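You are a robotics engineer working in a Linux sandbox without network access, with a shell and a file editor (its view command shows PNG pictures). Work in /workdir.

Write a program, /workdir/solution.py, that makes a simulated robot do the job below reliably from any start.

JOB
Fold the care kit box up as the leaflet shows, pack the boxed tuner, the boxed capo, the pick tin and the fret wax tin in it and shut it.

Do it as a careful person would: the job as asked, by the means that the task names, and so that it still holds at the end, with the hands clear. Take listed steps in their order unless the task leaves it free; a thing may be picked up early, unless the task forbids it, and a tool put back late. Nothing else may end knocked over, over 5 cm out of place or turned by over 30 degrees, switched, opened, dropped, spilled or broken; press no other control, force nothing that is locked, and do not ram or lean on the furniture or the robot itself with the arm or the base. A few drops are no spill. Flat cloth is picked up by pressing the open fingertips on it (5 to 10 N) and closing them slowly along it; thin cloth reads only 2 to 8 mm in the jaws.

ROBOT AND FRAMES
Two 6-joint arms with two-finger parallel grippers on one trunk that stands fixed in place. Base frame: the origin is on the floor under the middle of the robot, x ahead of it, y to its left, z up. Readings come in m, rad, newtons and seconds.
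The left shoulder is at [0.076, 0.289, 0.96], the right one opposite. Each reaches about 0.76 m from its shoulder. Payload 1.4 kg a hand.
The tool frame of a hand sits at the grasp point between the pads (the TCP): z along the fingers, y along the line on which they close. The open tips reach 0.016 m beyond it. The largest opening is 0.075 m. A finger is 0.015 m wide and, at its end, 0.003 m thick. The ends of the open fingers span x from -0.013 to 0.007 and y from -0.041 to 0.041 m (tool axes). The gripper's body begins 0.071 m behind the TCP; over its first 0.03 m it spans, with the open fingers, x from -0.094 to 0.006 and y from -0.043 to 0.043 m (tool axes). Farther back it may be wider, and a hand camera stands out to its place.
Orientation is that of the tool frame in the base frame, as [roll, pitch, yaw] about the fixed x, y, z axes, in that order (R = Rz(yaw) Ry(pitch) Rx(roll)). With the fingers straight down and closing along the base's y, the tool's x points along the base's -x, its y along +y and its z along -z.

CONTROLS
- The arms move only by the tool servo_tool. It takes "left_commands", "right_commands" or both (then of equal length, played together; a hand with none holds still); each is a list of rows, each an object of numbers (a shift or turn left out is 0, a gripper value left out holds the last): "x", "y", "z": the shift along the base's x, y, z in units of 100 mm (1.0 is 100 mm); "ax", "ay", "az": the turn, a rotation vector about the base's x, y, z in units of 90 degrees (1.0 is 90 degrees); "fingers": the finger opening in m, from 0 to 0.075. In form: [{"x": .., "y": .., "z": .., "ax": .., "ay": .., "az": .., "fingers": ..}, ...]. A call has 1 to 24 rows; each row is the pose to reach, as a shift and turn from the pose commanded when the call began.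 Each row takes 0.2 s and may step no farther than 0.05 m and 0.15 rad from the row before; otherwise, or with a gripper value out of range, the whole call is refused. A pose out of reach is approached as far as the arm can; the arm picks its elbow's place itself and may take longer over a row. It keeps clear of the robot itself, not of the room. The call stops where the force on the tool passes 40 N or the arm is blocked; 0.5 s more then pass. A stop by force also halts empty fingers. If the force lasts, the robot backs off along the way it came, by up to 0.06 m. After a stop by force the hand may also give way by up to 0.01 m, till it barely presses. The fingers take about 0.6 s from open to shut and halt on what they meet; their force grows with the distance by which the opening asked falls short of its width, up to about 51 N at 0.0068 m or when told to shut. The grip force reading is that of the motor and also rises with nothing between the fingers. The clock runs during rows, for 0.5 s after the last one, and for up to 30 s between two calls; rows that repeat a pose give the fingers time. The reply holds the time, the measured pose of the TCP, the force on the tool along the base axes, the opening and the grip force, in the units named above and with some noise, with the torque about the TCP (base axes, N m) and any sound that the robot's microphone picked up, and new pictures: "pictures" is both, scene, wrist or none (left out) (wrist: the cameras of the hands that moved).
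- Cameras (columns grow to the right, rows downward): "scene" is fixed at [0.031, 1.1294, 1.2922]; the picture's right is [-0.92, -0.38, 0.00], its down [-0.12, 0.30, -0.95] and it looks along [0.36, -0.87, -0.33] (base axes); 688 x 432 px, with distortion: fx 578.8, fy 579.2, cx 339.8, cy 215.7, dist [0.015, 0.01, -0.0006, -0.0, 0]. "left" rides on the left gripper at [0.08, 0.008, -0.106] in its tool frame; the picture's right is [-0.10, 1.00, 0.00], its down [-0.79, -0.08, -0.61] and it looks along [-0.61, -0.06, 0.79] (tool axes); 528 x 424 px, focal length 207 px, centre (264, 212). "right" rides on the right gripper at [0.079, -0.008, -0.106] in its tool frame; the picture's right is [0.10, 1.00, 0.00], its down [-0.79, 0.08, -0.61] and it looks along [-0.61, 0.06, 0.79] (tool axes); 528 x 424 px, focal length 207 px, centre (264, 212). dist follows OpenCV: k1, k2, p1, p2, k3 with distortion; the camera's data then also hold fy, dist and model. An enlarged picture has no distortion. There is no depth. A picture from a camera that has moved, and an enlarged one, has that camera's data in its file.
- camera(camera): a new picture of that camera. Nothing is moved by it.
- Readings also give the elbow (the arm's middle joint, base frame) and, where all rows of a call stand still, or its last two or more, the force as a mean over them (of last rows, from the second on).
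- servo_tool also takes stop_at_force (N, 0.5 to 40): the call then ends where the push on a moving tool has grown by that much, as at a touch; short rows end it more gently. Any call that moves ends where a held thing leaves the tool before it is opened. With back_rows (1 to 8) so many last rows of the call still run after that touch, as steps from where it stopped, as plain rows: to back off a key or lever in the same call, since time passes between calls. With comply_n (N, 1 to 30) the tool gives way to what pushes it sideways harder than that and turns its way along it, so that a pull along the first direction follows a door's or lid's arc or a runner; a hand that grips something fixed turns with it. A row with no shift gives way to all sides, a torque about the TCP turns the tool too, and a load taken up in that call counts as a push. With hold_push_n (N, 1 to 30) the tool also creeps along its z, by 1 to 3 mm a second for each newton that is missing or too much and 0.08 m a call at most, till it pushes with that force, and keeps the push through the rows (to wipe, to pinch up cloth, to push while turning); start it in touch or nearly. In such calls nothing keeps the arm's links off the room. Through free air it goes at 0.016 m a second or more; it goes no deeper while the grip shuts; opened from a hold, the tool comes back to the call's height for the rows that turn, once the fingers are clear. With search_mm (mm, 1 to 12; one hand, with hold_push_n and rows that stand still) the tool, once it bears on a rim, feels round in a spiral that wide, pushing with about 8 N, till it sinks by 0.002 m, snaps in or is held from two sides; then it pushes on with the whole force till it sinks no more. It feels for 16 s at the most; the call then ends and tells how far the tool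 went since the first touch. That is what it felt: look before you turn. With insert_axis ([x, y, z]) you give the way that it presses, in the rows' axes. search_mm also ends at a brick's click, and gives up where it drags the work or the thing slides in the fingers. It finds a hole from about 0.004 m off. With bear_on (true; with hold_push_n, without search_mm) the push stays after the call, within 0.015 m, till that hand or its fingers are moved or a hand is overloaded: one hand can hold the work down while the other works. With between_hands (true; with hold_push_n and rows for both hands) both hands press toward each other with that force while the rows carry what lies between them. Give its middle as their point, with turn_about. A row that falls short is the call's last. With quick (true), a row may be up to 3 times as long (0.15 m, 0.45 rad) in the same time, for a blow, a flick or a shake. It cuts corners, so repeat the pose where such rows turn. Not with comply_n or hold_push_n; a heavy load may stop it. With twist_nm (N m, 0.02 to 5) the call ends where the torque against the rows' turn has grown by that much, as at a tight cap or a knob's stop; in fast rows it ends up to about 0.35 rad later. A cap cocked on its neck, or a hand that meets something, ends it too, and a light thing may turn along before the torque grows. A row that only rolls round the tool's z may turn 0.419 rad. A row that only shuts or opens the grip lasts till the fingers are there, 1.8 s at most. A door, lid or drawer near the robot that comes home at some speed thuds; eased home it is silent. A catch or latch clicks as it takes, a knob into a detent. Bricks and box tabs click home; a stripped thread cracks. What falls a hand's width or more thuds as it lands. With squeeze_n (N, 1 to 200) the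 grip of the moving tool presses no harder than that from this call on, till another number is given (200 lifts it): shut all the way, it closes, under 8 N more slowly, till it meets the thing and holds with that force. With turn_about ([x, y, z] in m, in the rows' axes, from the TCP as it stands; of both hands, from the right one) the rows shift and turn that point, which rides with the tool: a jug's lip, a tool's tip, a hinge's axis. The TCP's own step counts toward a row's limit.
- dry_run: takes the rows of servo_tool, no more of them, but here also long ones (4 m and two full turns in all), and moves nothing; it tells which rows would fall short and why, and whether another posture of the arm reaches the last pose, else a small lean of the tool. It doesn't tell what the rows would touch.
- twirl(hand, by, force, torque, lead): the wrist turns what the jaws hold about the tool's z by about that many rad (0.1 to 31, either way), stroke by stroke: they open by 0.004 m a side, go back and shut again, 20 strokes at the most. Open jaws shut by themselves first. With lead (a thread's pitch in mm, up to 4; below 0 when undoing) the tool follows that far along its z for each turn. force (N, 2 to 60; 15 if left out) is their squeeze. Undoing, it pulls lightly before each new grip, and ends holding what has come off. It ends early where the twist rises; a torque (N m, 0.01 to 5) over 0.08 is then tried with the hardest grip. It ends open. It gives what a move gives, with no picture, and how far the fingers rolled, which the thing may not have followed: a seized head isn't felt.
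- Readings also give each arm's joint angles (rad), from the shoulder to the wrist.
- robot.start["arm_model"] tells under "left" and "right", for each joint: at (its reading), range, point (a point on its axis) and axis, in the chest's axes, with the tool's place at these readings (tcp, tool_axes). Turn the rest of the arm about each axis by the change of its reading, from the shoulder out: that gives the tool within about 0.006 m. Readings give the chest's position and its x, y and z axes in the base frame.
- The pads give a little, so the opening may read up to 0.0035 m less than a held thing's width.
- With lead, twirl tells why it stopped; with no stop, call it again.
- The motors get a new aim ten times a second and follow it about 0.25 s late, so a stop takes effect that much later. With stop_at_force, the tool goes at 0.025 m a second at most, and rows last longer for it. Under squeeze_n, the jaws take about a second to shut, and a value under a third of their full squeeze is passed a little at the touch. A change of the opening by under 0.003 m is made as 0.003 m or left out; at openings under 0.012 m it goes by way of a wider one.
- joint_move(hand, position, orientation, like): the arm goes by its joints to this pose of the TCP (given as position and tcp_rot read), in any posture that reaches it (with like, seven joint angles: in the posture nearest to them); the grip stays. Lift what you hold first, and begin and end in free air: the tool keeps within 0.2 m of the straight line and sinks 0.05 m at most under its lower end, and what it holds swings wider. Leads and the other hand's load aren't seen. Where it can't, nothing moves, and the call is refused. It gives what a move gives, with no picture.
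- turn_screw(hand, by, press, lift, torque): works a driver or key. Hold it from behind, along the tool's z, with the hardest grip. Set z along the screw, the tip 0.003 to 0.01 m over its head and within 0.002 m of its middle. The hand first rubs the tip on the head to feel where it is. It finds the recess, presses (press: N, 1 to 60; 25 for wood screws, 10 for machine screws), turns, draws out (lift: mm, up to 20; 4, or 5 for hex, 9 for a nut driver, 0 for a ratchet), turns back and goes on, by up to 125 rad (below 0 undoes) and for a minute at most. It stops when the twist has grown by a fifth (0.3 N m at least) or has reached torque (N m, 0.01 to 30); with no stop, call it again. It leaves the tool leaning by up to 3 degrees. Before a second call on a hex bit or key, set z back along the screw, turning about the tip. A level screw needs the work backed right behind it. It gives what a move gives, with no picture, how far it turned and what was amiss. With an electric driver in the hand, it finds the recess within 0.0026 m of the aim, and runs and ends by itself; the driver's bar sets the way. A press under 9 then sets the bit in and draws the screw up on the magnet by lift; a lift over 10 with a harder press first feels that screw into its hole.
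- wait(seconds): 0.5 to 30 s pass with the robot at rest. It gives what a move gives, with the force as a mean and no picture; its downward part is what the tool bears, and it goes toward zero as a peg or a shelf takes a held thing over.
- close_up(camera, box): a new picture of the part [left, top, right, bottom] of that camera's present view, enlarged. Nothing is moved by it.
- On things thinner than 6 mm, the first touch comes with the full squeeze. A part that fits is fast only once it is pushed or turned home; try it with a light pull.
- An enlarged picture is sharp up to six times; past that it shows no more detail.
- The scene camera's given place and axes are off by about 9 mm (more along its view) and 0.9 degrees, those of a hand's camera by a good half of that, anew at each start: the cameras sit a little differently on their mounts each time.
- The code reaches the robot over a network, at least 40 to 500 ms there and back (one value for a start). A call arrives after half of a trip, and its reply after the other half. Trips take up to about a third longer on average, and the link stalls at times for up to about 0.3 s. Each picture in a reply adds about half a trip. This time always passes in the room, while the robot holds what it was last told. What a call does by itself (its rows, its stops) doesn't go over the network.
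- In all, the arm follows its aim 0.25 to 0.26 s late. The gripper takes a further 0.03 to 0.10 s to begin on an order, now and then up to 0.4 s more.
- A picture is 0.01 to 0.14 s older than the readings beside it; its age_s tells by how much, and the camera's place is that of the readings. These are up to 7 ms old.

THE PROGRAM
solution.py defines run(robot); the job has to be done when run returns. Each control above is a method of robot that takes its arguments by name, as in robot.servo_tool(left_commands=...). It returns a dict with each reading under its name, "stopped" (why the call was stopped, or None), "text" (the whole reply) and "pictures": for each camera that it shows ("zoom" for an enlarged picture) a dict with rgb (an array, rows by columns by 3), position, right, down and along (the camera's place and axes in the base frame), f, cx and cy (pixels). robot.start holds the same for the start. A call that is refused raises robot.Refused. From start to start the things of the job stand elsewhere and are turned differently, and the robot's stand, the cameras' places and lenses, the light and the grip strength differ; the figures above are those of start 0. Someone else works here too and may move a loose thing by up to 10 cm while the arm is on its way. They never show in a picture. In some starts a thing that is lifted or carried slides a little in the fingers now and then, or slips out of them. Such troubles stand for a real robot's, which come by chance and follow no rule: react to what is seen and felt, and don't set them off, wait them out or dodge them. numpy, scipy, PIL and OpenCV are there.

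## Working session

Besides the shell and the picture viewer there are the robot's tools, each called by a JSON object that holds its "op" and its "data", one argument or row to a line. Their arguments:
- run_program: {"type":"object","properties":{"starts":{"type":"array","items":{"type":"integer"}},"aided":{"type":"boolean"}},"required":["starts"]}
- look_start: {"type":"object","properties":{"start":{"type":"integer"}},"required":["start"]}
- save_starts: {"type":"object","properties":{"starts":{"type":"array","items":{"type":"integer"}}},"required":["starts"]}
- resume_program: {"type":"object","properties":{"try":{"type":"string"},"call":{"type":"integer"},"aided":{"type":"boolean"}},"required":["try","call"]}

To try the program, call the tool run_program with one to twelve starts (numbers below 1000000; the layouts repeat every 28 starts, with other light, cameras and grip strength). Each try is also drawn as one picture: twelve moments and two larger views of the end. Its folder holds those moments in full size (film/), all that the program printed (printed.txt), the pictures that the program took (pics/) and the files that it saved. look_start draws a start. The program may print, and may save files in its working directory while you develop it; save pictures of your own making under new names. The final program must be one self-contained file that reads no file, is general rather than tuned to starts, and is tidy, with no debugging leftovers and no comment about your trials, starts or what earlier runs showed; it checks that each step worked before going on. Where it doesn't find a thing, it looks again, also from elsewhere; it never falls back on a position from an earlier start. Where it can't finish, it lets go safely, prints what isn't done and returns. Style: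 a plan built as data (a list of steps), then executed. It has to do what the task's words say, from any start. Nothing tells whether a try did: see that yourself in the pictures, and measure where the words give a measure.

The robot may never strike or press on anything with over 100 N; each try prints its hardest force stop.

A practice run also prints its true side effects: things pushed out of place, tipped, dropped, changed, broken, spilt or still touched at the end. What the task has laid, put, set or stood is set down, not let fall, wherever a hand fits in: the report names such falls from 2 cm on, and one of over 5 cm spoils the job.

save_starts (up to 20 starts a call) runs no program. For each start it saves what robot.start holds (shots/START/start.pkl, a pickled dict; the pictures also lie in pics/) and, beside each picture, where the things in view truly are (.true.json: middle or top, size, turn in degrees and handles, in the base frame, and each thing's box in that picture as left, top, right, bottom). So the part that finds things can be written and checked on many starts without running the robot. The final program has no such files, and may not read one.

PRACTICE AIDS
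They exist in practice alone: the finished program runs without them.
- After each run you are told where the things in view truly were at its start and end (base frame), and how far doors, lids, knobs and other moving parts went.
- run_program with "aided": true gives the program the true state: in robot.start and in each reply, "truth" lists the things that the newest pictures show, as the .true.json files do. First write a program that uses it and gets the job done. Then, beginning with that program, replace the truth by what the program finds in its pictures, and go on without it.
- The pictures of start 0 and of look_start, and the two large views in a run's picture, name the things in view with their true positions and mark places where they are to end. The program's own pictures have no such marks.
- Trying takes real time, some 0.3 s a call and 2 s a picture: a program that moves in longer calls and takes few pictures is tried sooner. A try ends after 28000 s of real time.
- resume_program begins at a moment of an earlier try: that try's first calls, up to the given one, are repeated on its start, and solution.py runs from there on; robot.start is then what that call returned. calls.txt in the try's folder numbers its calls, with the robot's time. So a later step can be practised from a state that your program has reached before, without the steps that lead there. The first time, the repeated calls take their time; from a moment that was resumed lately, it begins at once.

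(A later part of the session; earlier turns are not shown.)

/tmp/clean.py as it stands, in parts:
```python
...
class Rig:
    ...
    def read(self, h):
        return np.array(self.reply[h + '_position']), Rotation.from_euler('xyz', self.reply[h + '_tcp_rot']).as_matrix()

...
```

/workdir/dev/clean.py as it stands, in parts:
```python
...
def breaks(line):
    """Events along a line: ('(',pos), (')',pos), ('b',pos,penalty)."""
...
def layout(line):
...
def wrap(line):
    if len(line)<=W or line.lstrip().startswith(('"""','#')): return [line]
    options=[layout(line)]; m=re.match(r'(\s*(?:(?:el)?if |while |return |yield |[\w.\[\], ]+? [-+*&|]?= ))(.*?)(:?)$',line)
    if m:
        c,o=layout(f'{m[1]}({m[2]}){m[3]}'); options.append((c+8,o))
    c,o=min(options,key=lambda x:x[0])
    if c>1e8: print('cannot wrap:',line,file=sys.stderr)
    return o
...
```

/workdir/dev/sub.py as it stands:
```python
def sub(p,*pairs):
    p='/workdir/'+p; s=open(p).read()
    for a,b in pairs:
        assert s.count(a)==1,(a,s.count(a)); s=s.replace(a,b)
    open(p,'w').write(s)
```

```bash
cd /workdir && cat > /tmp/e.py <<'P'
exec(open('/workdir/dev/sub.py').read())
sub('dev/clean.py',("""    options=[layout(line)];""","""    if line.startswith(('PLAN = ','FLAPS = ')):
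        ev=breaks(line); depth=0; cuts=[ev[0][1]]
        for e in ev:
            depth+=(e[0]=='(')-(e[0]==')')
            if e[0]=='b' and depth==1 and e[2]==2: cuts.append(e[1])
        items=[line[a:b].strip().rstrip(',') for a,b in zip(cuts,cuts[1:]+[len(line)-1])]
        return [line[:cuts[0]]]+[part for item in items for part in wrap('    '+item+',')]+[line[-1]]
    options=[layout(line)];"""))
P
python3 /tmp/e.py; python3 dev/clean.py /workdir/solution.py; grep -n -A32 '^PLAN' solution.py; grep -n -B4 -A22 '^Flap = ' solution.py; grep -n -B2 -A22 '^CURL' solution.py; grep -n -i 'truth\|debug\|trial\|open(\|print' solution.py; python3 -c "
import importlib.util as u; s=u.spec_from_file_location('s','/workdir/solution.py'); m=u.module_from_spec(s); s.loader.exec_module(m); print(len(m.PLAN))"
```

```text
2532 lines; longest 120
unused: []
2455:PLAN = [
2456-    Step('find the blank', None, find_blank, (), 3),
2457-    Step('find the goods', None, find_goods, (), 3),
2458-    Step('clear the way', None, clear_way, (), 6),
2459-    Step('start the inner wall', 'out', pry, ('I',), 10),
2460-    Step('start the near side', 'out', pry, ('N',), 10),
2461-    Step('fold the near side up', 'out', fold_over, ('N',), 5),
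2462-    Step('start the far side', 'home', pry, ('F',), 10),
2463-    Step('fold the far side up', 'home', fold_over, ('F',), 5),
2464-    Step('fold the far front ear in', 'home', fold_ear, ('FF',), 5),
2465-    Step('fold the near front ear in', 'home', fold_ear, ('NF',), 5),
2466-    Step('fold the far back ear in', 'home', fold_ear, ('FB',), 5),
2467-    Step('fold the near back ear in', 'home', fold_ear, ('NB',), 5),
2468-    Step('stand the far side up', 'home', set_upright, ('F',), 3),
2469-    Step('stand the near side up', 'home', set_upright, ('N',), 3),
2470-    Step('roll the front wall over', 'home', roll_front, (), 8),
2471-    Step('start the near wing', 'out', pry, ('NW',), 10),
2472-    Step('fold the near wing up', 'out', fold_over, ('NW',), 5),
2473-    Step('start the far wing', 'home', pry, ('FW',), 10),
2474-    Step('fold the far wing up', 'home', fold_over, ('FW',), 5),
2475-    Step('start the lid flap', 'home', pry, ('LF',), 10),
2476-    Step('fold the lid flap up', 'home', fold_over, ('LF',), 5),
2477-    Step('start the back wall', 'home', start_back, (), 4),
2478-    Step('raise the back wall', 'home', raise_back, (), 4),
2479-    *(Step(f'pack the {name}', 'home', pack, (name,), 7) for name in SLOTS),
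2480-    Step('check the packing', 'home', check_packing, (), 4),
2481-    Step('shut the lid', 'home', shut, (), 5),
2482-]
2483-
2484-
2485-def let_go(job):
2486-    """Sets down what is held, takes the load off the card, and draws both hands back."""
2487-    rig = job.rig
1505-# --- Folding ----------------------------------------------------------------------------------------------------------
1506-
1507-# A flap's width, how far inside its crease a finger bears, the crease's length, the hands and places along it to work
1508-# from, the spots to hold down, the angle to push it to, and the angle at which it is to stay
1509:Flap = namedtuple('Flap', 'width inner crease alongs spots top wanted')
1510-SIDE_ALONGS = [('left', 35), ('right', -35)]
1511-WING_ALONGS = [('right', -215), ('left', -200)]
1512-FLAPS = {
1513-    'N': Flap(0.048, 0.021, 0.147, SIDE_ALONGS, [('base', x, y) for x in (45, 25, 0) for y in (-50, 50)], 135, 77),
1514-    'F': Flap(0.048, 0.021, 0.147, SIDE_ALONGS, [('base', x, y) for x in (-55, -30, 0) for y in (-50, 50)], 140, 77),
1515-    'I': Flap(0.0454, 0.015, 0.16, [('left', -22), ('left', 22)], [], 0, 0),
1516-    'NW': Flap(0.04, 0.025, 0.13, WING_ALONGS, [('L', 30, -140), ('L', 0, -140), ('B', 0, -115)], 156, 86),
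1517-    'FW': Flap(0.04, 0.025, 0.13, WING_ALONGS, [('L', -30, -140), ('L', 0, -140), ('B', 0, -115)], 158, 86),
1518-    'LF': Flap(0.04, 0.025, 0.155, [('right', -10), ('right', 15)], [('L', 0, -150), ('L', 0, -135)], 108, 56),
1519-}
1520-
1521-# Seconds for which a fold is held so that it sets, and the angle from which a finger gets at a flap's edge
1522-DWELL = 8
1523-STARTED = 17
1524-Work = namedtuple('Work', 'cost hand goals how')
1525-
1526-
1527-def ranked(job, works):
1528-    return sorted((work._replace(cost=work.cost + job.penalty(work.hand, work.goals[-1])) for work in works),
1529-                  key=lambda work: work.cost)
1530-
1531-
1931-
1932-# The front wall's roll: the angles of the wall, its top and the inner wall, the push, and the hand's lean, yaw, opening
1933:CURL = [(0, 12, 12, 5, 36), (0, 18, 18, 4, 28), (2, 22, 30, 4, 22), (4, 23, 44, 4, 20)]
1934-RISE = [(6, 23, 58, 4, 20), (22, 23, 56, 4, 19), (40, 22, 54, 3, 15), (58, 22, 52, 3, 10), (72, 22, 55, 3, 6),
1935-        (80, 16, 61, 3, 3), (85, 12, 71, 4, 0), (87, 10, 86, 4, 0)]
1936-TUCK = [(89, 11, 96, 5, -7), (90, 12, 104, 5, -12), (91, 12, 117, 5, -14), (91, 12, 120, 5, -20, -25),
1937-        (91, 12, 120, 5, -25, -48), *((91, 12, 120, 5, -28, -68, 0.013 * k) for k in range(6)),
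1938-        (91, 12, 122, 5, -28, -58, 0.065), (91, 12, 129, 5, -28, -60, 0.065)]
1939-
1940-# The press on the wall's top: the fingertip's y and z in mm, the hand's yaw, and the forces outward and down
1941-LAND = [(79, 56, -61, 3.7, 4), (79, 54, -62, 3.7, 7), (79, 54, -66, 3, 12)]
1942-LOCK = [(78, 54, -71, 2, 16), (77, 53, -76, 1, 19), (76, 52, -80, 0, 22), (75, 50, -83, 0, 25), (74, 49, -85, 0, 28),
1943-        (73, 48, -86, 0, 31), (73, 48, -86, 0, 34)]
1944-
1945-# More yaw for each further press, which leads the tabs closer to the wall
1946-LEADS = 0, 4, 8
1947-
1948-
1949-def roll_front(job):
1950-    """Rolls the front wall up and over the ears with one finger; the other finger then presses its tabs home."""
1951-    rig = job.rig
1952-    h = 'left'
1953-    ahead = job.R[:, 1]
1954-    now = [job.angles[name] for name in 'WTI']
1955-    sides = {name: job.angles[name] for name in ('F', 'N', 'FF', 'NF')}
2519:            print(f'{step.what}: {trouble}')
2531:        print(f'the hands are not clear: {trouble}')
2532:    print('Not done: ' + ', '.join(step.what for step in left) if left else 'The box is folded, packed and shut.')
29
```

{"op": "run_program", "data": {
  "starts": [14,15,16,17,18,19,20,21,22,23,24,25],
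  "aided": false
}}

```text
start 14: the program ran to its end; ended at 1577 s after 675 calls; force stops 1, the hardest at 40 N; side effects: none; picture: runs/119_start14/film.png
truly, at the start (base frame, m): care kit box middle [0.364, 0.009, 0.754], turned -179.0 degrees; boxed tuner middle [0.432, 0.256, 0.764], turned 76.0 degrees; care kit box inside top [0.364, 0.007, 0.756], turned -179.0 degrees; boxed capo middle [0.244, 0.343, 0.762], turned -118.0 degrees; pick tin middle [0.396, -0.458, 0.748], turned 42.0 degrees; fret wax tin middle [0.489, -0.357, 0.762], turned -178.0 degrees; care kit box lid middle [0.366, -0.188, 0.754], turned to 0.0 degrees (shut 90.0, open 0.0); care kit box wall top middle [0.362, 0.137, 0.754], turned to -0.0 degrees (shut 90.0, open 0.0); care kit box front wall middle [0.363, 0.109, 0.754], turned to -0.0 degrees (shut 90.0, open 0.0); care kit box inner wall middle [0.362, 0.164, 0.754], turned to 0.0 degrees (shut 90.0, open 0.0); care kit box right front ear middle [0.252, 0.11, 0.754], turned to -0.0 degrees (shut 90.0, open 0.0); care kit box right lid wing middle [0.266, -0.192, 0.754], turned to 0.0 degrees (shut 90.0, open 0.0); care kit box lid flap middle [0.367, -0.279, 0.754], turned to 0.0 degrees (shut 90.0, open 0.0); care kit box back wall middle [0.365, -0.092, 0.754], turned to -0.0 degrees (shut 90.0, open 0.0); care kit box left lid wing middle [0.466, -0.19, 0.754], turned to 0.0 degrees (shut 90.0, open 0.0); care kit box right back ear middle [0.255, -0.093, 0.754], turned to 0.0 degrees (shut 90.0, open 0.0)
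truly, at the end (base frame, m): care kit box middle [0.38, 0.034, 0.754], turned 176.0 degrees; yellow plug middle [0.335, 0.613, 0.747], turned 168.0 degrees; blue plug middle [0.365, 0.613, 0.747], turned 31.0 degrees; yellow plug middle [0.295, 0.613, 0.747], turned 119.0 degrees; blue plug middle [0.405, 0.613, 0.747], turned 170.0 degrees; red plug middle [0.265, 0.613, 0.747], turned 171.0 degrees; green plug middle [0.435, 0.613, 0.747], turned 130.0 degrees; red plug middle [0.225, 0.613, 0.747], turned 13.0 degrees; green plug middle [0.475, 0.613, 0.747], turned 166.0 degrees; white plug middle [0.505, 0.621, 0.745], turned 121.0 degrees; care kit box wall top middle [0.385, 0.108, 0.803], turned to 82.7 degrees (shut 90.0, open 0.0); white plug middle [0.545, 0.621, 0.745], turned 165.0 degrees; care kit box front wall middle [0.385, 0.111, 0.779], turned to 89.4 degrees (shut 90.0, open 0.0); care kit box inner wall middle [0.385, 0.104, 0.78], turned to 96.4 degrees (shut 90.0, open 0.0); blue lead middle [0.385, 0.717, 0.743]; yellow lead middle [0.315, 0.718, 0.743]
truly, parts that move: care kit box lid turns from 90 (shut) to 0 (open) degrees: 0 at the start, -0.7 to 94.6 on the way, 94.6 at the end; care kit box wall top turns from 90 (shut) to 0 (open) degrees: -0 at the start, -0 to 85 on the way, 82.7 at the end; care kit box front wall turns from 90 (shut) to 0 (open) degrees: -0 at the start, -0.3 to 90.7 on the way, 89.4 at the end; care kit box inner wall turns from 90 (shut) to 0 (open) degrees: 0 at the start, -0.1 to 139.2 on the way, 96.4 at the end; care kit box right front ear turns from 90 (shut) to 0 (open) degrees: -0 at the start, -1.9 to 144.6 on the way, 89.6 at the end; care kit box right lid wing turns from 90 (shut) to 0 (open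) degrees: 0 at the start, 0 to 158.3 on the way, 93.1 at the end; care kit box lid flap turns from 90 (shut) to 0 (open) degrees: 0 at the start, 0 to 117 on the way, 85.1 at the end; care kit box back wall turns from 90 (shut) to 0 (open) degrees: -0 at the start, -1.4 to 90.5 on the way, 87.5 at the end
start the lid flap: stopped in row 3 (right hand): the force on the tool passed its limit at 40 N (the readings are from after the stop); the commanded pose is now the measured one
The box is folded, packed and shut.

start 15: the program ran to its end; ended at 1749 s after 695 calls; force stops 0; side effects: none; picture: runs/119_start15/film.png
truly, at the start (base frame, m): care kit box middle [0.51, 0.024, 0.754], turned -180.0 degrees; boxed tuner middle [0.645, 0.256, 0.764], turned 28.0 degrees; care kit box inside top [0.51, 0.022, 0.756], turned -180.0 degrees; boxed capo middle [0.428, 0.339, 0.762], turned -46.0 degrees; pick tin middle [0.667, -0.325, 0.761], turned -174.0 degrees; fret wax tin middle [0.484, -0.432, 0.756], turned -15.0 degrees; care kit box right front ear middle [0.399, 0.126, 0.754], turned to -0.0 degrees (shut 90.0, open 0.0); care kit box right side middle [0.399, 0.024, 0.754], turned to 0.0 degrees (shut 90.0, open 0.0); care kit box front wall middle [0.51, 0.125, 0.754], turned to -0.0 degrees (shut 90.0, open 0.0); care kit box right back ear middle [0.4, -0.076, 0.754], turned to 0.0 degrees (shut 90.0, open 0.0); care kit box wall top middle [0.51, 0.152, 0.754], turned to 0.0 degrees (shut 90.0, open 0.0); care kit box inner wall middle [0.51, 0.179, 0.754], turned to 0.0 degrees (shut 90.0, open 0.0); packing board middle [0.51, -0.023, 0.746], turned -90.0 degrees; care kit box back wall middle [0.51, -0.077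, 0.754], turned to -0.0 degrees (shut 90.0, open 0.0); care kit box right lid wing middle [0.41, -0.176, 0.754], turned to 0.0 degrees (shut 90.0, open 0.0); care kit box left front ear middle [0.62, 0.127, 0.754], turned to -0.0 degrees (shut 90.0, open 0.0)
truly, at the end (base frame, m): red plug middle [0.375, 0.613, 0.747], turned 13.0 degrees; red plug middle [0.415, 0.613, 0.747], turned 171.0 degrees; yellow plug middle [0.445, 0.613, 0.747], turned 119.0 degrees; yellow plug middle [0.485, 0.613, 0.747], turned 168.0 degrees; blue plug middle [0.515, 0.613, 0.747], turned 31.0 degrees; blue plug middle [0.555, 0.613, 0.747], turned 170.0 degrees; care kit box wall top middle [0.419, 0.094, 0.803], turned to 80.5 degrees (shut 90.0, open 0.0); care kit box front wall middle [0.419, 0.097, 0.779], turned to 89.5 degrees (shut 90.0, open 0.0); red lead middle [0.395, 0.717, 0.743]; care kit box inner wall middle [0.419, 0.09, 0.78], turned to 98.5 degrees (shut 90.0, open 0.0); care kit box lid flap middle [0.419, 0.086, 0.779], turned to 85.8 degrees (shut 90.0, open 0.0); green plug middle [0.585, 0.613, 0.747], turned 130.0 degrees; yellow lead middle [0.465, 0.718, 0.743]; care kit box back wall middle [0.411, -0.057, 0.779], turned to 87.5 degrees (shut 90.0, open 0.0); care kit box right back ear middle [0.351, -0.05, 0.779], turned to 89.4 degrees (shut 90.0, open 0.0); green plug middle [0.625, 0.613, 0.747], turned 166.0 degrees
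truly, parts that move: care kit box right front ear turns from 90 (shut) to 0 (open) degrees: -0 at the start, -2.6 to 143.6 on the way, 89.6 at the end; care kit box right side turns from 90 (shut) to 0 (open) degrees: 0 at the start, 0 to 135.7 on the way, 89.5 at the end; care kit box front wall turns from 90 (shut) to 0 (open) degrees: -0 at the start, -0.3 to 91.1 on the way, 89.5 at the end; care kit box right back ear turns from 90 (shut) to 0 (open) degrees: 0 at the start, -2.5 to 143.4 on the way, 89.4 at the end; care kit box wall top turns from 90 (shut) to 0 (open) degrees: 0 at the start, -0.1 to 86.3 on the way, 80.5 at the end; care kit box inner wall turns from 90 (shut) to 0 (open) degrees: 0 at the start, 0 to 134.5 on the way, 98.5 at the end; care kit box back wall turns from 90 (shut) to 0 (open) degrees: -0 at the start, -0.7 to 90.5 on the way, 87.5 at the end; care kit box right lid wing turns from 90 (shut) to 0 (open) degrees: 0 at the start, 0 to 155.6 on the way, 90.8 at the end
pack the pick tin: the pick tin is not between the fingers
The box is folded, packed and shut.

start 16: the program ran to its end; ended at 1779 s after 652 calls; force stops 0; side effects: none; picture: runs/119_start16/film.png
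truly, at the start (base frame, m): care kit box middle [0.379, 0.166, 0.754], turned -175.0 degrees; boxed tuner middle [0.402, 0.4, 0.764], turned 93.0 degrees; care kit box inside top [0.379, 0.164, 0.756], turned -175.0 degrees; boxed capo middle [0.275, 0.392, 0.762], turned -171.0 degrees; pick tin middle [0.271, -0.227, 0.761], turned 116.0 degrees; fret wax tin middle [0.343, -0.264, 0.762], turned 97.0 degrees; care kit box right lid wing middle [0.295, -0.041, 0.754], turned to 0.0 degrees (shut 90.0, open 0.0); care kit box right back ear middle [0.277, 0.057, 0.754], turned to 0.0 degrees (shut 90.0, open 0.0); care kit box lid middle [0.394, -0.03, 0.754], turned to 0.0 degrees (shut 90.0, open 0.0); care kit box back wall middle [0.387, 0.065, 0.754], turned to -0.0 degrees (shut 90.0, open 0.0); care kit box right front ear middle [0.26, 0.259, 0.754], turned to -0.0 degrees (shut 90.0, open 0.0); care kit box lid flap middle [0.402, -0.121, 0.754], turned to 0.0 degrees (shut 90.0, open 0.0); care kit box front wall middle [0.371, 0.266, 0.754], turned to -0.0 degrees (shut 90.0, open 0.0); care kit box wall top middle [0.368, 0.293, 0.754], turned to -0.0 degrees (shut 90.0, open 0.0); care kit box right side middle [0.268, 0.157, 0.754], turned to 0.0 degrees (shut 90.0, open 0.0); care kit box inner wall middle [0.366, 0.32, 0.754], turned to 0.0 degrees (shut 90.0, open 0.0)
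truly, at the end (base frame, m): care kit box middle [0.403, 0.07, 0.754], turned 179.0 degrees; teal t-shirt middle [0.558, -0.53, 0.772], its own corners (two of the hem, then the upper outer ends) [[0.479, -0.535, 0.741], [0.551, -0.526, 0.741], [0.608, -0.629, 0.741], [0.503, -0.454, 0.741]], the middle of its top edge [0.642, -0.553, 0.745], 20% lying open; care kit box wall top middle [0.405, 0.143, 0.803], turned to 84.1 degrees (shut 90.0, open 0.0); care kit box front wall middle [0.405, 0.146, 0.779], turned to 89.4 degrees (shut 90.0, open 0.0); care kit box inner wall middle [0.405, 0.139, 0.78], turned to 95.0 degrees (shut 90.0, open 0.0); care kit box lid flap middle [0.404, 0.135, 0.778], turned to 85.2 degrees (shut 90.0, open 0.0); packing board middle [0.383, 0.119, 0.746], turned -85.0 degrees; care kit box right side middle [0.317, 0.071, 0.779], turned to 89.6 degrees (shut 90.0, open 0.0); care kit box right lid wing middle [0.322, 0.067, 0.782], turned to 91.3 degrees (shut 90.0, open 0.0); care kit box lid middle [0.403, 0.063, 0.8], turned to 94.5 degrees (shut 90.0, open 0.0); care kit box left side middle [0.49, 0.068, 0.779], turned to 89.6 degrees (shut 90.0, open 0.0); care kit box back wall middle [0.402, -0.008, 0.779], turned to 87.5 degrees (shut 90.0, open 0.0); care kit box right back ear middle [0.342, -0.003, 0.779], turned to 89.4 degrees (shut 90.0, open 0.0)
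truly, parts that move: care kit box right lid wing turns from 90 (shut) to 0 (open) degrees: 0 at the start, 0 to 154.7 on the way, 91.3 at the end; care kit box right back ear turns from 90 (shut) to 0 (open) degrees: 0 at the start, -0.8 to 145.9 on the way, 89.4 at the end; care kit box lid turns from 90 (shut) to 0 (open) degrees: 0 at the start, -0.9 to 94.5 on the way, 94.5 at the end; care kit box back wall turns from 90 (shut) to 0 (open) degrees: -0 at the start, -0.7 to 90.5 on the way, 87.5 at the end; care kit box right front ear turns from 90 (shut) to 0 (open) degrees: -0 at the start, -0.8 to 147 on the way, 89.6 at the end; care kit box lid flap turns from 90 (shut) to 0 (open) degrees: 0 at the start, 0 to 112 on the way, 85.2 at the end; care kit box front wall turns from 90 (shut) to 0 (open) degrees: -0 at the start, -0.3 to 90.6 on the way, 89.4 at the end; care kit box wall top turns from 90 (shut) to 0 (open) degrees: -0 at the start, -0.3 to 86.3 on the way, 84.1 at the end
The box is folded, packed and shut.

start 17: the program ran to its end; ended at 1617 s after 696 calls; force stops 1, the hardest at 40 N; side effects: none; picture: runs/119_start17/film.png
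truly, at the start (base frame, m): care kit box middle [0.426, -0.064, 0.754], turned 164.0 degrees; boxed tuner middle [0.501, 0.194, 0.764], turned -139.0 degrees; care kit box inside top [0.426, -0.065, 0.756], turned 164.0 degrees; boxed capo middle [0.415, 0.286, 0.762], turned -102.0 degrees; pick tin middle [0.386, -0.476, 0.759], turned 88.0 degrees; fret wax tin middle [0.487, -0.484, 0.757], turned -57.0 degrees; care kit box right front ear middle [0.349, 0.066, 0.754], turned to -0.0 degrees (shut 90.0, open 0.0); care kit box right side middle [0.32, -0.033, 0.754], turned to 0.0 degrees (shut 90.0, open 0.0); care kit box front wall middle [0.454, 0.033, 0.754], turned to -0.0 degrees (shut 90.0, open 0.0); care kit box right back ear middle [0.292, -0.129, 0.754], turned to 0.0 degrees (shut 90.0, open 0.0); care kit box wall top middle [0.462, 0.059, 0.754], turned to 0.0 degrees (shut 90.0, open 0.0); care kit box inner wall middle [0.47, 0.085, 0.754], turned to 0.0 degrees (shut 90.0, open 0.0); care kit box lid flap middle [0.346, -0.339, 0.754], turned to 0.0 degrees (shut 90.0, open 0.0); packing board middle [0.437, -0.08, 0.746], turned -91.0 degrees; care kit box back wall middle [0.398, -0.16, 0.754], turned to -0.0 degrees (shut 90.0, open 0.0); care kit box right lid wing middle [0.274, -0.227, 0.754], turned to 0.0 degrees (shut 90.0, open 0.0)
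truly, at the end (base frame, m): care kit box middle [0.408, 0.032, 0.754], turned 174.0 degrees; care kit box wall top middle [0.416, 0.105, 0.803], turned to 82.4 degrees (shut 90.0, open 0.0); care kit box front wall middle [0.417, 0.108, 0.779], turned to 89.4 degrees (shut 90.0, open 0.0); care kit box inner wall middle [0.416, 0.101, 0.78], turned to 96.6 degrees (shut 90.0, open 0.0); care kit box lid flap middle [0.415, 0.097, 0.78], turned to 86.0 degrees (shut 90.0, open 0.0); packing board middle [0.437, -0.079, 0.746], turned -91.0 degrees; care kit box right side middle [0.322, 0.042, 0.779], turned to 89.4 degrees (shut 90.0, open 0.0); care kit box right lid wing middle [0.326, 0.037, 0.783], turned to 90.8 degrees (shut 90.0, open 0.0); care kit box back wall middle [0.4, -0.045, 0.779], turned to 87.4 degrees (shut 90.0, open 0.0); care kit box lid middle [0.407, 0.025, 0.801], turned to 93.7 degrees (shut 90.0, open 0.0); care kit box right back ear middle [0.341, -0.034, 0.779], turned to 89.4 degrees (shut 90.0, open 0.0); teal t-shirt middle [0.608, -0.731, 0.772], its own corners (two of the hem, then the upper outer ends) [[0.529, -0.735, 0.741], [0.601, -0.727, 0.741], [0.657, -0.829, 0.741], [0.553, -0.654, 0.741]], the middle of its top edge [0.692, -0.753, 0.745], 20% lying open
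truly, parts that move: care kit box right front ear turns from 90 (shut) to 0 (open) degrees: -0 at the start, -0.8 to 140 on the way, 89.6 at the end; care kit box right side turns from 90 (shut) to 0 (open) degrees: 0 at the start, 0 to 134.5 on the way, 89.4 at the end; care kit box front wall turns from 90 (shut) to 0 (open) degrees: -0 at the start, -0.4 to 90.9 on the way, 89.4 at the end; care kit box right back ear turns from 90 (shut) to 0 (open) degrees: 0 at the start, -0.6 to 146.1 on the way, 89.4 at the end; care kit box wall top turns from 90 (shut) to 0 (open) degrees: 0 at the start, 0 to 83.7 on the way, 82.4 at the end; care kit box inner wall turns from 90 (shut) to 0 (open) degrees: 0 at the start, -0.1 to 130.3 on the way, 96.6 at the end; care kit box lid flap turns from 90 (shut) to 0 (open) degrees: 0 at the start, 0 to 111.9 on the way, 86 at the end; care kit box back wall turns from 90 (shut) to 0 (open) degrees: -0 at the start, -1.1 to 90.5 on the way, 87.4 at the end
start the inner wall: stopped in row 3 (left hand): the force on the tool passed its limit at 40 N (the readings are from after the stop); the commanded pose is now the measured one
The box is folded, packed and shut.

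start 18: the program ran to its end; ended at 1796 s after 700 calls; force stops 0; side effects: none; picture: runs/119_start18/film.png
truly, at the start (base frame, m): care kit box middle [0.433, 0.074, 0.754], turned -180.0 degrees; boxed tuner middle [0.558, 0.306, 0.764], turned 180.0 degrees; care kit box inside top [0.433, 0.072, 0.756], turned -180.0 degrees; boxed capo middle [0.376, 0.292, 0.762], turned -148.0 degrees; pick tin middle [0.589, -0.235, 0.761], turned -166.0 degrees; fret wax tin middle [0.551, -0.346, 0.762], turned -80.0 degrees; red plug middle [0.275, 0.663, 0.747], turned 13.0 degrees; red plug middle [0.315, 0.663, 0.747], turned 171.0 degrees; yellow plug middle [0.345, 0.663, 0.747], turned 119.0 degrees; yellow plug middle [0.385, 0.663, 0.747], turned 168.0 degrees; care kit box lid flap middle [0.433, -0.213, 0.754], turned to 0.0 degrees (shut 90.0, open 0.0); blue plug middle [0.415, 0.663, 0.747], turned 31.0 degrees; blue plug middle [0.455, 0.663, 0.747], turned 170.0 degrees; care kit box right lid wing middle [0.333, -0.125, 0.754], turned to 0.0 degrees (shut 90.0, open 0.0); care kit box inner wall middle [0.433, 0.229, 0.754], turned to 0.0 degrees (shut 90.0, open 0.0); care kit box right front ear middle [0.322, 0.176, 0.754], turned to -0.0 degrees (shut 90.0, open 0.0)
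truly, at the end (base frame, m): care kit box middle [0.404, 0.033, 0.754], turned 179.0 degrees; yellow plug middle [0.345, 0.663, 0.747], turned 119.0 degrees; red plug middle [0.315, 0.663, 0.747], turned 171.0 degrees; yellow plug middle [0.385, 0.663, 0.747], turned 168.0 degrees; red plug middle [0.275, 0.663, 0.747], turned 13.0 degrees; blue plug middle [0.415, 0.663, 0.747], turned 31.0 degrees; blue plug middle [0.455, 0.663, 0.747], turned 170.0 degrees; care kit box wall top middle [0.405, 0.106, 0.803], turned to 78.6 degrees (shut 90.0, open 0.0); green plug middle [0.485, 0.663, 0.747], turned 130.0 degrees; care kit box front wall middle [0.405, 0.11, 0.779], turned to 89.5 degrees (shut 90.0, open 0.0); care kit box inner wall middle [0.405, 0.103, 0.78], turned to 100.4 degrees (shut 90.0, open 0.0); care kit box lid flap middle [0.405, 0.098, 0.778], turned to 85.3 degrees (shut 90.0, open 0.0); green plug middle [0.525, 0.663, 0.747], turned 166.0 degrees; teal t-shirt middle [0.608, -0.63, 0.772], its own corners (two of the hem, then the upper outer ends) [[0.529, -0.635, 0.741], [0.601, -0.626, 0.741], [0.658, -0.729, 0.741], [0.553, -0.554, 0.741]], the middle of its top edge [0.692, -0.653, 0.745], 20% lying open; white plug middle [0.555, 0.671, 0.745], turned 121.0 degrees; red lead middle [0.294, 0.768, 0.743]
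truly, parts that move: care kit box lid flap turns from 90 (shut) to 0 (open) degrees: 0 at the start, 0 to 120.4 on the way, 85.3 at the end; care kit box right lid wing turns from 90 (shut) to 0 (open) degrees: 0 at the start, 0 to 159.3 on the way, 94.4 at the end; care kit box inner wall turns from 90 (shut) to 0 (open) degrees: 0 at the start, -0.1 to 130.8 on the way, 100.4 at the end; care kit box right front ear turns from 90 (shut) to 0 (open) degrees: -0 at the start, -3.6 to 140.1 on the way, 89.6 at the end; care kit box lid turns from 90 (shut) to 0 (open) degrees: 0 at the start, -0.6 to 94.4 on the way, 94.4 at the end; care kit box right side turns from 90 (shut) to 0 (open) degrees: 0 at the start, 0 to 136.3 on the way, 89.6 at the end; care kit box front wall turns from 90 (shut) to 0 (open) degrees: -0 at the start, -0.3 to 90.6 on the way, 89.5 at the end; care kit box right back ear turns from 90 (shut) to 0 (open) degrees: 0 at the start, -3.6 to 145.1 on the way, 89.4 at the end
The box is folded, packed and shut.

start 19: the program ran to its end; ended at 1740 s after 693 calls; force stops 0; side effects: none; picture: runs/119_start19/film.png
truly, at the start (base frame, m): care kit box middle [0.453, -0.034, 0.754], turned -179.0 degrees; boxed tuner middle [0.508, 0.329, 0.759], turned 88.0 degrees; care kit box inside top [0.453, -0.035, 0.756], turned -179.0 degrees; boxed capo middle [0.411, 0.294, 0.762], turned -74.0 degrees; pick tin middle [0.599, -0.425, 0.761], turned -52.0 degrees; fret wax tin middle [0.466, -0.434, 0.762], turned -94.0 degrees; care kit box right front ear middle [0.342, 0.068, 0.754], turned to -0.0 degrees (shut 90.0, open 0.0); care kit box right side middle [0.343, -0.035, 0.754], turned to 0.0 degrees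 (shut 90.0, open 0.0); care kit box front wall middle [0.452, 0.067, 0.754], turned to -0.0 degrees (shut 90.0, open 0.0); care kit box wall top middle [0.452, 0.094, 0.754], turned to 0.0 degrees (shut 90.0, open 0.0); care kit box inner wall middle [0.452, 0.121, 0.754], turned to 0.0 degrees (shut 90.0, open 0.0); care kit box right back ear middle [0.344, -0.135, 0.754], turned to 0.0 degrees (shut 90.0, open 0.0); packing board middle [0.454, -0.08, 0.746], turned -89.0 degrees; care kit box back wall middle [0.454, -0.135, 0.754], turned to -0.0 degrees (shut 90.0, open 0.0); care kit box left front ear middle [0.563, 0.07, 0.754], turned to -0.0 degrees (shut 90.0, open 0.0); care kit box lid flap middle [0.456, -0.321, 0.754], turned to 0.0 degrees (shut 90.0, open 0.0)
truly, at the end (base frame, m): care kit box middle [0.401, 0.033, 0.754], turned 179.0 degrees; care kit box wall top middle [0.402, 0.107, 0.803], turned to 75.3 degrees (shut 90.0, open 0.0); care kit box front wall middle [0.402, 0.11, 0.779], turned to 89.6 degrees (shut 90.0, open 0.0); care kit box inner wall middle [0.402, 0.103, 0.781], turned to 103.6 degrees (shut 90.0, open 0.0); care kit box lid flap middle [0.402, 0.098, 0.78], turned to 86.1 degrees (shut 90.0, open 0.0); packing board middle [0.454, -0.08, 0.746], turned -89.0 degrees; care kit box right back ear middle [0.341, -0.04, 0.779], turned to 89.4 degrees (shut 90.0, open 0.0); care kit box back wall middle [0.4, -0.045, 0.779], turned to 87.4 degrees (shut 90.0, open 0.0); care kit box right side middle [0.314, 0.034, 0.779], turned to 89.5 degrees (shut 90.0, open 0.0); care kit box lid middle [0.401, 0.026, 0.801], turned to 93.6 degrees (shut 90.0, open 0.0); care kit box right lid wing middle [0.32, 0.03, 0.783],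 turned to 91.1 degrees (shut 90.0, open 0.0); care kit box left side middle [0.488, 0.032, 0.779], turned to 89.5 degrees (shut 90.0, open 0.0)
truly, parts that move: care kit box right front ear turns from 90 (shut) to 0 (open) degrees: -0 at the start, -3.9 to 141.2 on the way, 89.6 at the end; care kit box right side turns from 90 (shut) to 0 (open) degrees: 0 at the start, 0 to 136.4 on the way, 89.5 at the end; care kit box front wall turns from 90 (shut) to 0 (open) degrees: -0 at the start, -0.3 to 90.6 on the way, 89.6 at the end; care kit box wall top turns from 90 (shut) to 0 (open) degrees: 0 at the start, 0 to 81.4 on the way, 75.3 at the end; care kit box inner wall turns from 90 (shut) to 0 (open) degrees: 0 at the start, -0.5 to 130.7 on the way, 103.6 at the end; care kit box right back ear turns from 90 (shut) to 0 (open) degrees: 0 at the start, -3.9 to 143.8 on the way, 89.4 at the end; care kit box back wall turns from 90 (shut) to 0 (open) degrees: -0 at the start, -1.4 to 90.5 on the way, 87.4 at the end; care kit box left front ear turns from 90 (shut) to 0 (open) degrees: -0 at the start, -3.5 to 149.3 on the way, 89.6 at the end
The box is folded, packed and shut.

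start 20: the program ran to its end; ended at 1663 s after 675 calls; force stops 0; side effects: none; picture: runs/119_start20/film.png
truly, at the start (base frame, m): care kit box middle [0.418, 0.006, 0.754], turned -180.0 degrees; boxed tuner middle [0.527, 0.316, 0.764], turned -17.0 degrees; care kit box inside top [0.418, 0.004, 0.756], turned -180.0 degrees; boxed capo middle [0.405, 0.364, 0.758], turned 94.0 degrees; pick tin middle [0.501, -0.426, 0.761], turned -101.0 degrees; fret wax tin middle [0.294, -0.314, 0.762], turned 155.0 degrees; care kit box right back ear middle [0.307, -0.095, 0.754], turned to 0.0 degrees (shut 90.0, open 0.0); care kit box right lid wing middle [0.317, -0.194, 0.754], turned to 0.0 degrees (shut 90.0, open 0.0); care kit box back wall middle [0.418, -0.095, 0.754], turned to -0.0 degrees (shut 90.0, open 0.0); care kit box lid middle [0.418, -0.191, 0.754], turned to 0.0 degrees (shut 90.0, open 0.0); care kit box right front ear middle [0.307, 0.108, 0.754], turned to -0.0 degrees (shut 90.0, open 0.0); care kit box right side middle [0.307, 0.006, 0.754], turned to 0.0 degrees (shut 90.0, open 0.0); packing board middle [0.418, -0.041, 0.746], turned -90.0 degrees; care kit box lid flap middle [0.418, -0.282, 0.754], turned to 0.0 degrees (shut 90.0, open 0.0); care kit box front wall middle [0.418, 0.106, 0.754], turned to -0.0 degrees (shut 90.0, open 0.0); care kit box wall top middle [0.418, 0.134, 0.754], turned to 0.0 degrees (shut 90.0, open 0.0)
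truly, at the end (base frame, m): care kit box middle [0.407, 0.029, 0.754], turned 178.0 degrees; care kit box wall top middle [0.409, 0.102, 0.803], turned to 79.3 degrees (shut 90.0, open 0.0); care kit box front wall middle [0.409, 0.106, 0.779], turned to 89.5 degrees (shut 90.0, open 0.0); care kit box inner wall middle [0.409, 0.099, 0.78], turned to 99.7 degrees (shut 90.0, open 0.0); care kit box lid flap middle [0.409, 0.094, 0.78], turned to 85.9 degrees (shut 90.0, open 0.0); care kit box back wall middle [0.404, -0.049, 0.779], turned to 87.4 degrees (shut 90.0, open 0.0); care kit box right back ear middle [0.345, -0.042, 0.779], turned to 89.4 degrees (shut 90.0, open 0.0); teal t-shirt middle [0.608, -0.681, 0.772], its own corners (two of the hem, then the upper outer ends) [[0.529, -0.685, 0.741], [0.601, -0.677, 0.741], [0.657, -0.779, 0.741], [0.553, -0.604, 0.741]], the middle of its top edge [0.692, -0.703, 0.745], 20% lying open; care kit box right side middle [0.32, 0.032, 0.779], turned to 89.5 degrees (shut 90.0, open 0.0); care kit box right lid wing middle [0.324, 0.027, 0.783], turned to 89.2 degrees (shut 90.0, open 0.0); care kit box lid middle [0.407, 0.022, 0.801], turned to 93.8 degrees (shut 90.0, open 0.0); packing board middle [0.418, -0.041, 0.746], turned -90.0 degrees
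truly, parts that move: care kit box right back ear turns from 90 (shut) to 0 (open) degrees: 0 at the start, -2.5 to 144.1 on the way, 89.4 at the end; care kit box right lid wing turns from 90 (shut) to 0 (open) degrees: 0 at the start, 0 to 157.1 on the way, 89.2 at the end; care kit box back wall turns from 90 (shut) to 0 (open) degrees: -0 at the start, -1.2 to 90.5 on the way, 87.4 at the end; care kit box lid turns from 90 (shut) to 0 (open) degrees: 0 at the start, -1.3 to 93.8 on the way, 93.8 at the end; care kit box right front ear turns from 90 (shut) to 0 (open) degrees: -0 at the start, -2.5 to 141.8 on the way, 89.6 at the end; care kit box right side turns from 90 (shut) to 0 (open) degrees: 0 at the start, 0 to 135.7 on the way, 89.5 at the end; care kit box lid flap turns from 90 (shut) to 0 (open) degrees: 0 at the start, 0 to 117.1 on the way, 85.9 at the end; care kit box front wall turns from 90 (shut) to 0 (open) degrees: -0 at the start, -0.6 to 92.7 on the way, 89.5 at the end
The box is folded, packed and shut.

start 21: the program ran to its end; ended at 1676 s after 710 calls; force stops 0; side effects: none; picture: runs/119_start21/film.png
truly, at the start (base frame, m): care kit box middle [0.467, 0.075, 0.754], turned 178.0 degrees; boxed tuner middle [0.5, 0.298, 0.764], turned -130.0 degrees; care kit box inside top [0.467, 0.073, 0.756], turned 178.0 degrees; boxed capo middle [0.357, 0.299, 0.762], turned 39.0 degrees; pick tin middle [0.608, -0.3, 0.761], turned 175.0 degrees; fret wax tin middle [0.425, -0.328, 0.762], turned -75.0 degrees; care kit box right front ear middle [0.36, 0.181, 0.754], turned to -0.0 degrees (shut 90.0, open 0.0); care kit box right side middle [0.356, 0.079, 0.754], turned to 0.0 degrees (shut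 90.0, open 0.0); care kit box right lid wing middle [0.36, -0.121, 0.754], turned to 0.0 degrees (shut 90.0, open 0.0); care kit box right back ear middle [0.353, -0.021, 0.754], turned to 0.0 degrees (shut 90.0, open 0.0); care kit box front wall middle [0.47, 0.176, 0.754], turned to -0.0 degrees (shut 90.0, open 0.0); care kit box wall top middle [0.471, 0.203, 0.754], turned to -0.0 degrees (shut 90.0, open 0.0); care kit box inner wall middle [0.472, 0.23, 0.754], turned to 0.0 degrees (shut 90.0, open 0.0); care kit box lid middle [0.46, -0.121, 0.754], turned to 0.0 degrees (shut 90.0, open 0.0); care kit box back wall middle [0.463, -0.026, 0.754], turned to -0.0 degrees (shut 90.0, open 0.0); packing board middle [0.465, 0.028, 0.746], turned -92.0 degrees
truly, at the end (base frame, m): care kit box middle [0.404, 0.03, 0.754], turned 176.0 degrees; care kit box wall top middle [0.409, 0.103, 0.803], turned to 74.4 degrees (shut 90.0, open 0.0); care kit box front wall middle [0.409, 0.107, 0.779], turned to 89.6 degrees (shut 90.0, open 0.0); care kit box inner wall middle [0.408, 0.1, 0.781], turned to 104.4 degrees (shut 90.0, open 0.0); care kit box back wall middle [0.398, -0.047, 0.779], turned to 88.0 degrees (shut 90.0, open 0.0); care kit box right back ear middle [0.339, -0.039, 0.779], turned to 90.4 degrees (shut 90.0, open 0.0); care kit box right side middle [0.317, 0.036, 0.779], turned to 89.6 degrees (shut 90.0, open 0.0); teal t-shirt middle [0.658, -0.63, 0.772], its own corners (two of the hem, then the upper outer ends) [[0.579, -0.635, 0.741], [0.651, -0.626, 0.741], [0.708, -0.729, 0.741], [0.603, -0.554, 0.741]], the middle of its top edge [0.742, -0.653, 0.745], 20% lying open; care kit box right lid wing middle [0.321, 0.031, 0.781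], turned to 87.8 degrees (shut 90.0, open 0.0); care kit box lid middle [0.403, 0.023, 0.8], turned to 94.2 degrees (shut 90.0, open 0.0)
truly, parts that move: care kit box right front ear turns from 90 (shut) to 0 (open) degrees: -0 at the start, -2.3 to 142.3 on the way, 89.6 at the end; care kit box right side turns from 90 (shut) to 0 (open) degrees: 0 at the start, 0 to 135.5 on the way, 89.6 at the end; care kit box right lid wing turns from 90 (shut) to 0 (open) degrees: 0 at the start, 0 to 153 on the way, 87.8 at the end; care kit box right back ear turns from 90 (shut) to 0 (open) degrees: 0 at the start, -2.3 to 144.4 on the way, 90.4 at the end; care kit box front wall turns from 90 (shut) to 0 (open) degrees: -0 at the start, -0.4 to 90.7 on the way, 89.6 at the end; care kit box wall top turns from 90 (shut) to 0 (open) degrees: -0 at the start, -0 to 80.6 on the way, 74.4 at the end; care kit box inner wall turns from 90 (shut) to 0 (open) degrees: 0 at the start, -0.1 to 130.5 on the way, 104.4 at the end; care kit box lid turns from 90 (shut) to 0 (open) degrees: 0 at the start, -0.7 to 94.2 on the way, 94.2 at the end
pack the pick tin: the pick tin is not between the fingers
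The box is folded, packed and shut.

start 22: the program ran to its end; ended at 1914 s after 818 calls; force stops 0; side effects: none; picture: runs/119_start22/film.png
truly, at the start (base frame, m): care kit box middle [0.46, 0.099, 0.754], turned -170.0 degrees; boxed tuner middle [0.548, 0.348, 0.764], turned 40.0 degrees; care kit box inside top [0.46, 0.098, 0.756], turned -170.0 degrees; boxed capo middle [0.346, 0.336, 0.762], turned 124.0 degrees; pick tin middle [0.581, -0.341, 0.748], turned -72.0 degrees; fret wax tin middle [0.394, -0.234, 0.762], turned 3.0 degrees; care kit box right front ear middle [0.334, 0.182, 0.754], turned to -0.0 degrees (shut 90.0, open 0.0); care kit box wall top middle [0.438, 0.226, 0.754], turned to -0.0 degrees (shut 90.0, open 0.0); care kit box inner wall middle [0.434, 0.252, 0.754], turned to 0.0 degrees (shut 90.0, open 0.0); care kit box right back ear middle [0.368, -0.018, 0.754], turned to 0.0 degrees (shut 90.0, open 0.0); care kit box front wall middle [0.443, 0.199, 0.754], turned to -0.0 degrees (shut 90.0, open 0.0); care kit box right lid wing middle [0.395, -0.114, 0.754], turned to 0.0 degrees (shut 90.0, open 0.0); care kit box right side middle [0.351, 0.081, 0.754], turned to 0.0 degrees (shut 90.0, open 0.0); packing board middle [0.483, 0.075, 0.746], turned -89.0 degrees; care kit box left front ear middle [0.552, 0.219, 0.754], turned to -0.0 degrees (shut 90.0, open 0.0); care kit box back wall middle [0.477, 0.0, 0.754], turned to -0.0 degrees (shut 90.0, open 0.0)
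truly, at the end (base frame, m): care kit box middle [0.409, 0.034, 0.754], turned 177.0 degrees; care kit box wall top middle [0.413, 0.108, 0.803], turned to 76.1 degrees (shut 90.0, open 0.0); care kit box front wall middle [0.413, 0.111, 0.779], turned to 89.6 degrees (shut 90.0, open 0.0); care kit box inner wall middle [0.413, 0.104, 0.78], turned to 102.8 degrees (shut 90.0, open 0.0); care kit box lid flap middle [0.413, 0.099, 0.78], turned to 86.1 degrees (shut 90.0, open 0.0); teal t-shirt middle [0.658, -0.581, 0.772], its own corners (two of the hem, then the upper outer ends) [[0.579, -0.585, 0.741], [0.651, -0.577, 0.741], [0.707, -0.679, 0.741], [0.603, -0.504, 0.741]], the middle of its top edge [0.742, -0.603, 0.745], 20% lying open; care kit box back wall middle [0.406, -0.043, 0.779], turned to 87.5 degrees (shut 90.0, open 0.0); care kit box right back ear middle [0.346, -0.036, 0.779], turned to 89.4 degrees (shut 90.0, open 0.0); care kit box right side middle [0.323, 0.038, 0.779], turned to 89.5 degrees (shut 90.0, open 0.0); care kit box right lid wing middle [0.328, 0.034, 0.783], turned to 92.1 degrees (shut 90.0, open 0.0); packing board middle [0.483, 0.075, 0.746], turned -89.0 degrees; care kit box lid middle [0.409, 0.027, 0.801], turned to 93.7 degrees (shut 90.0, open 0.0)
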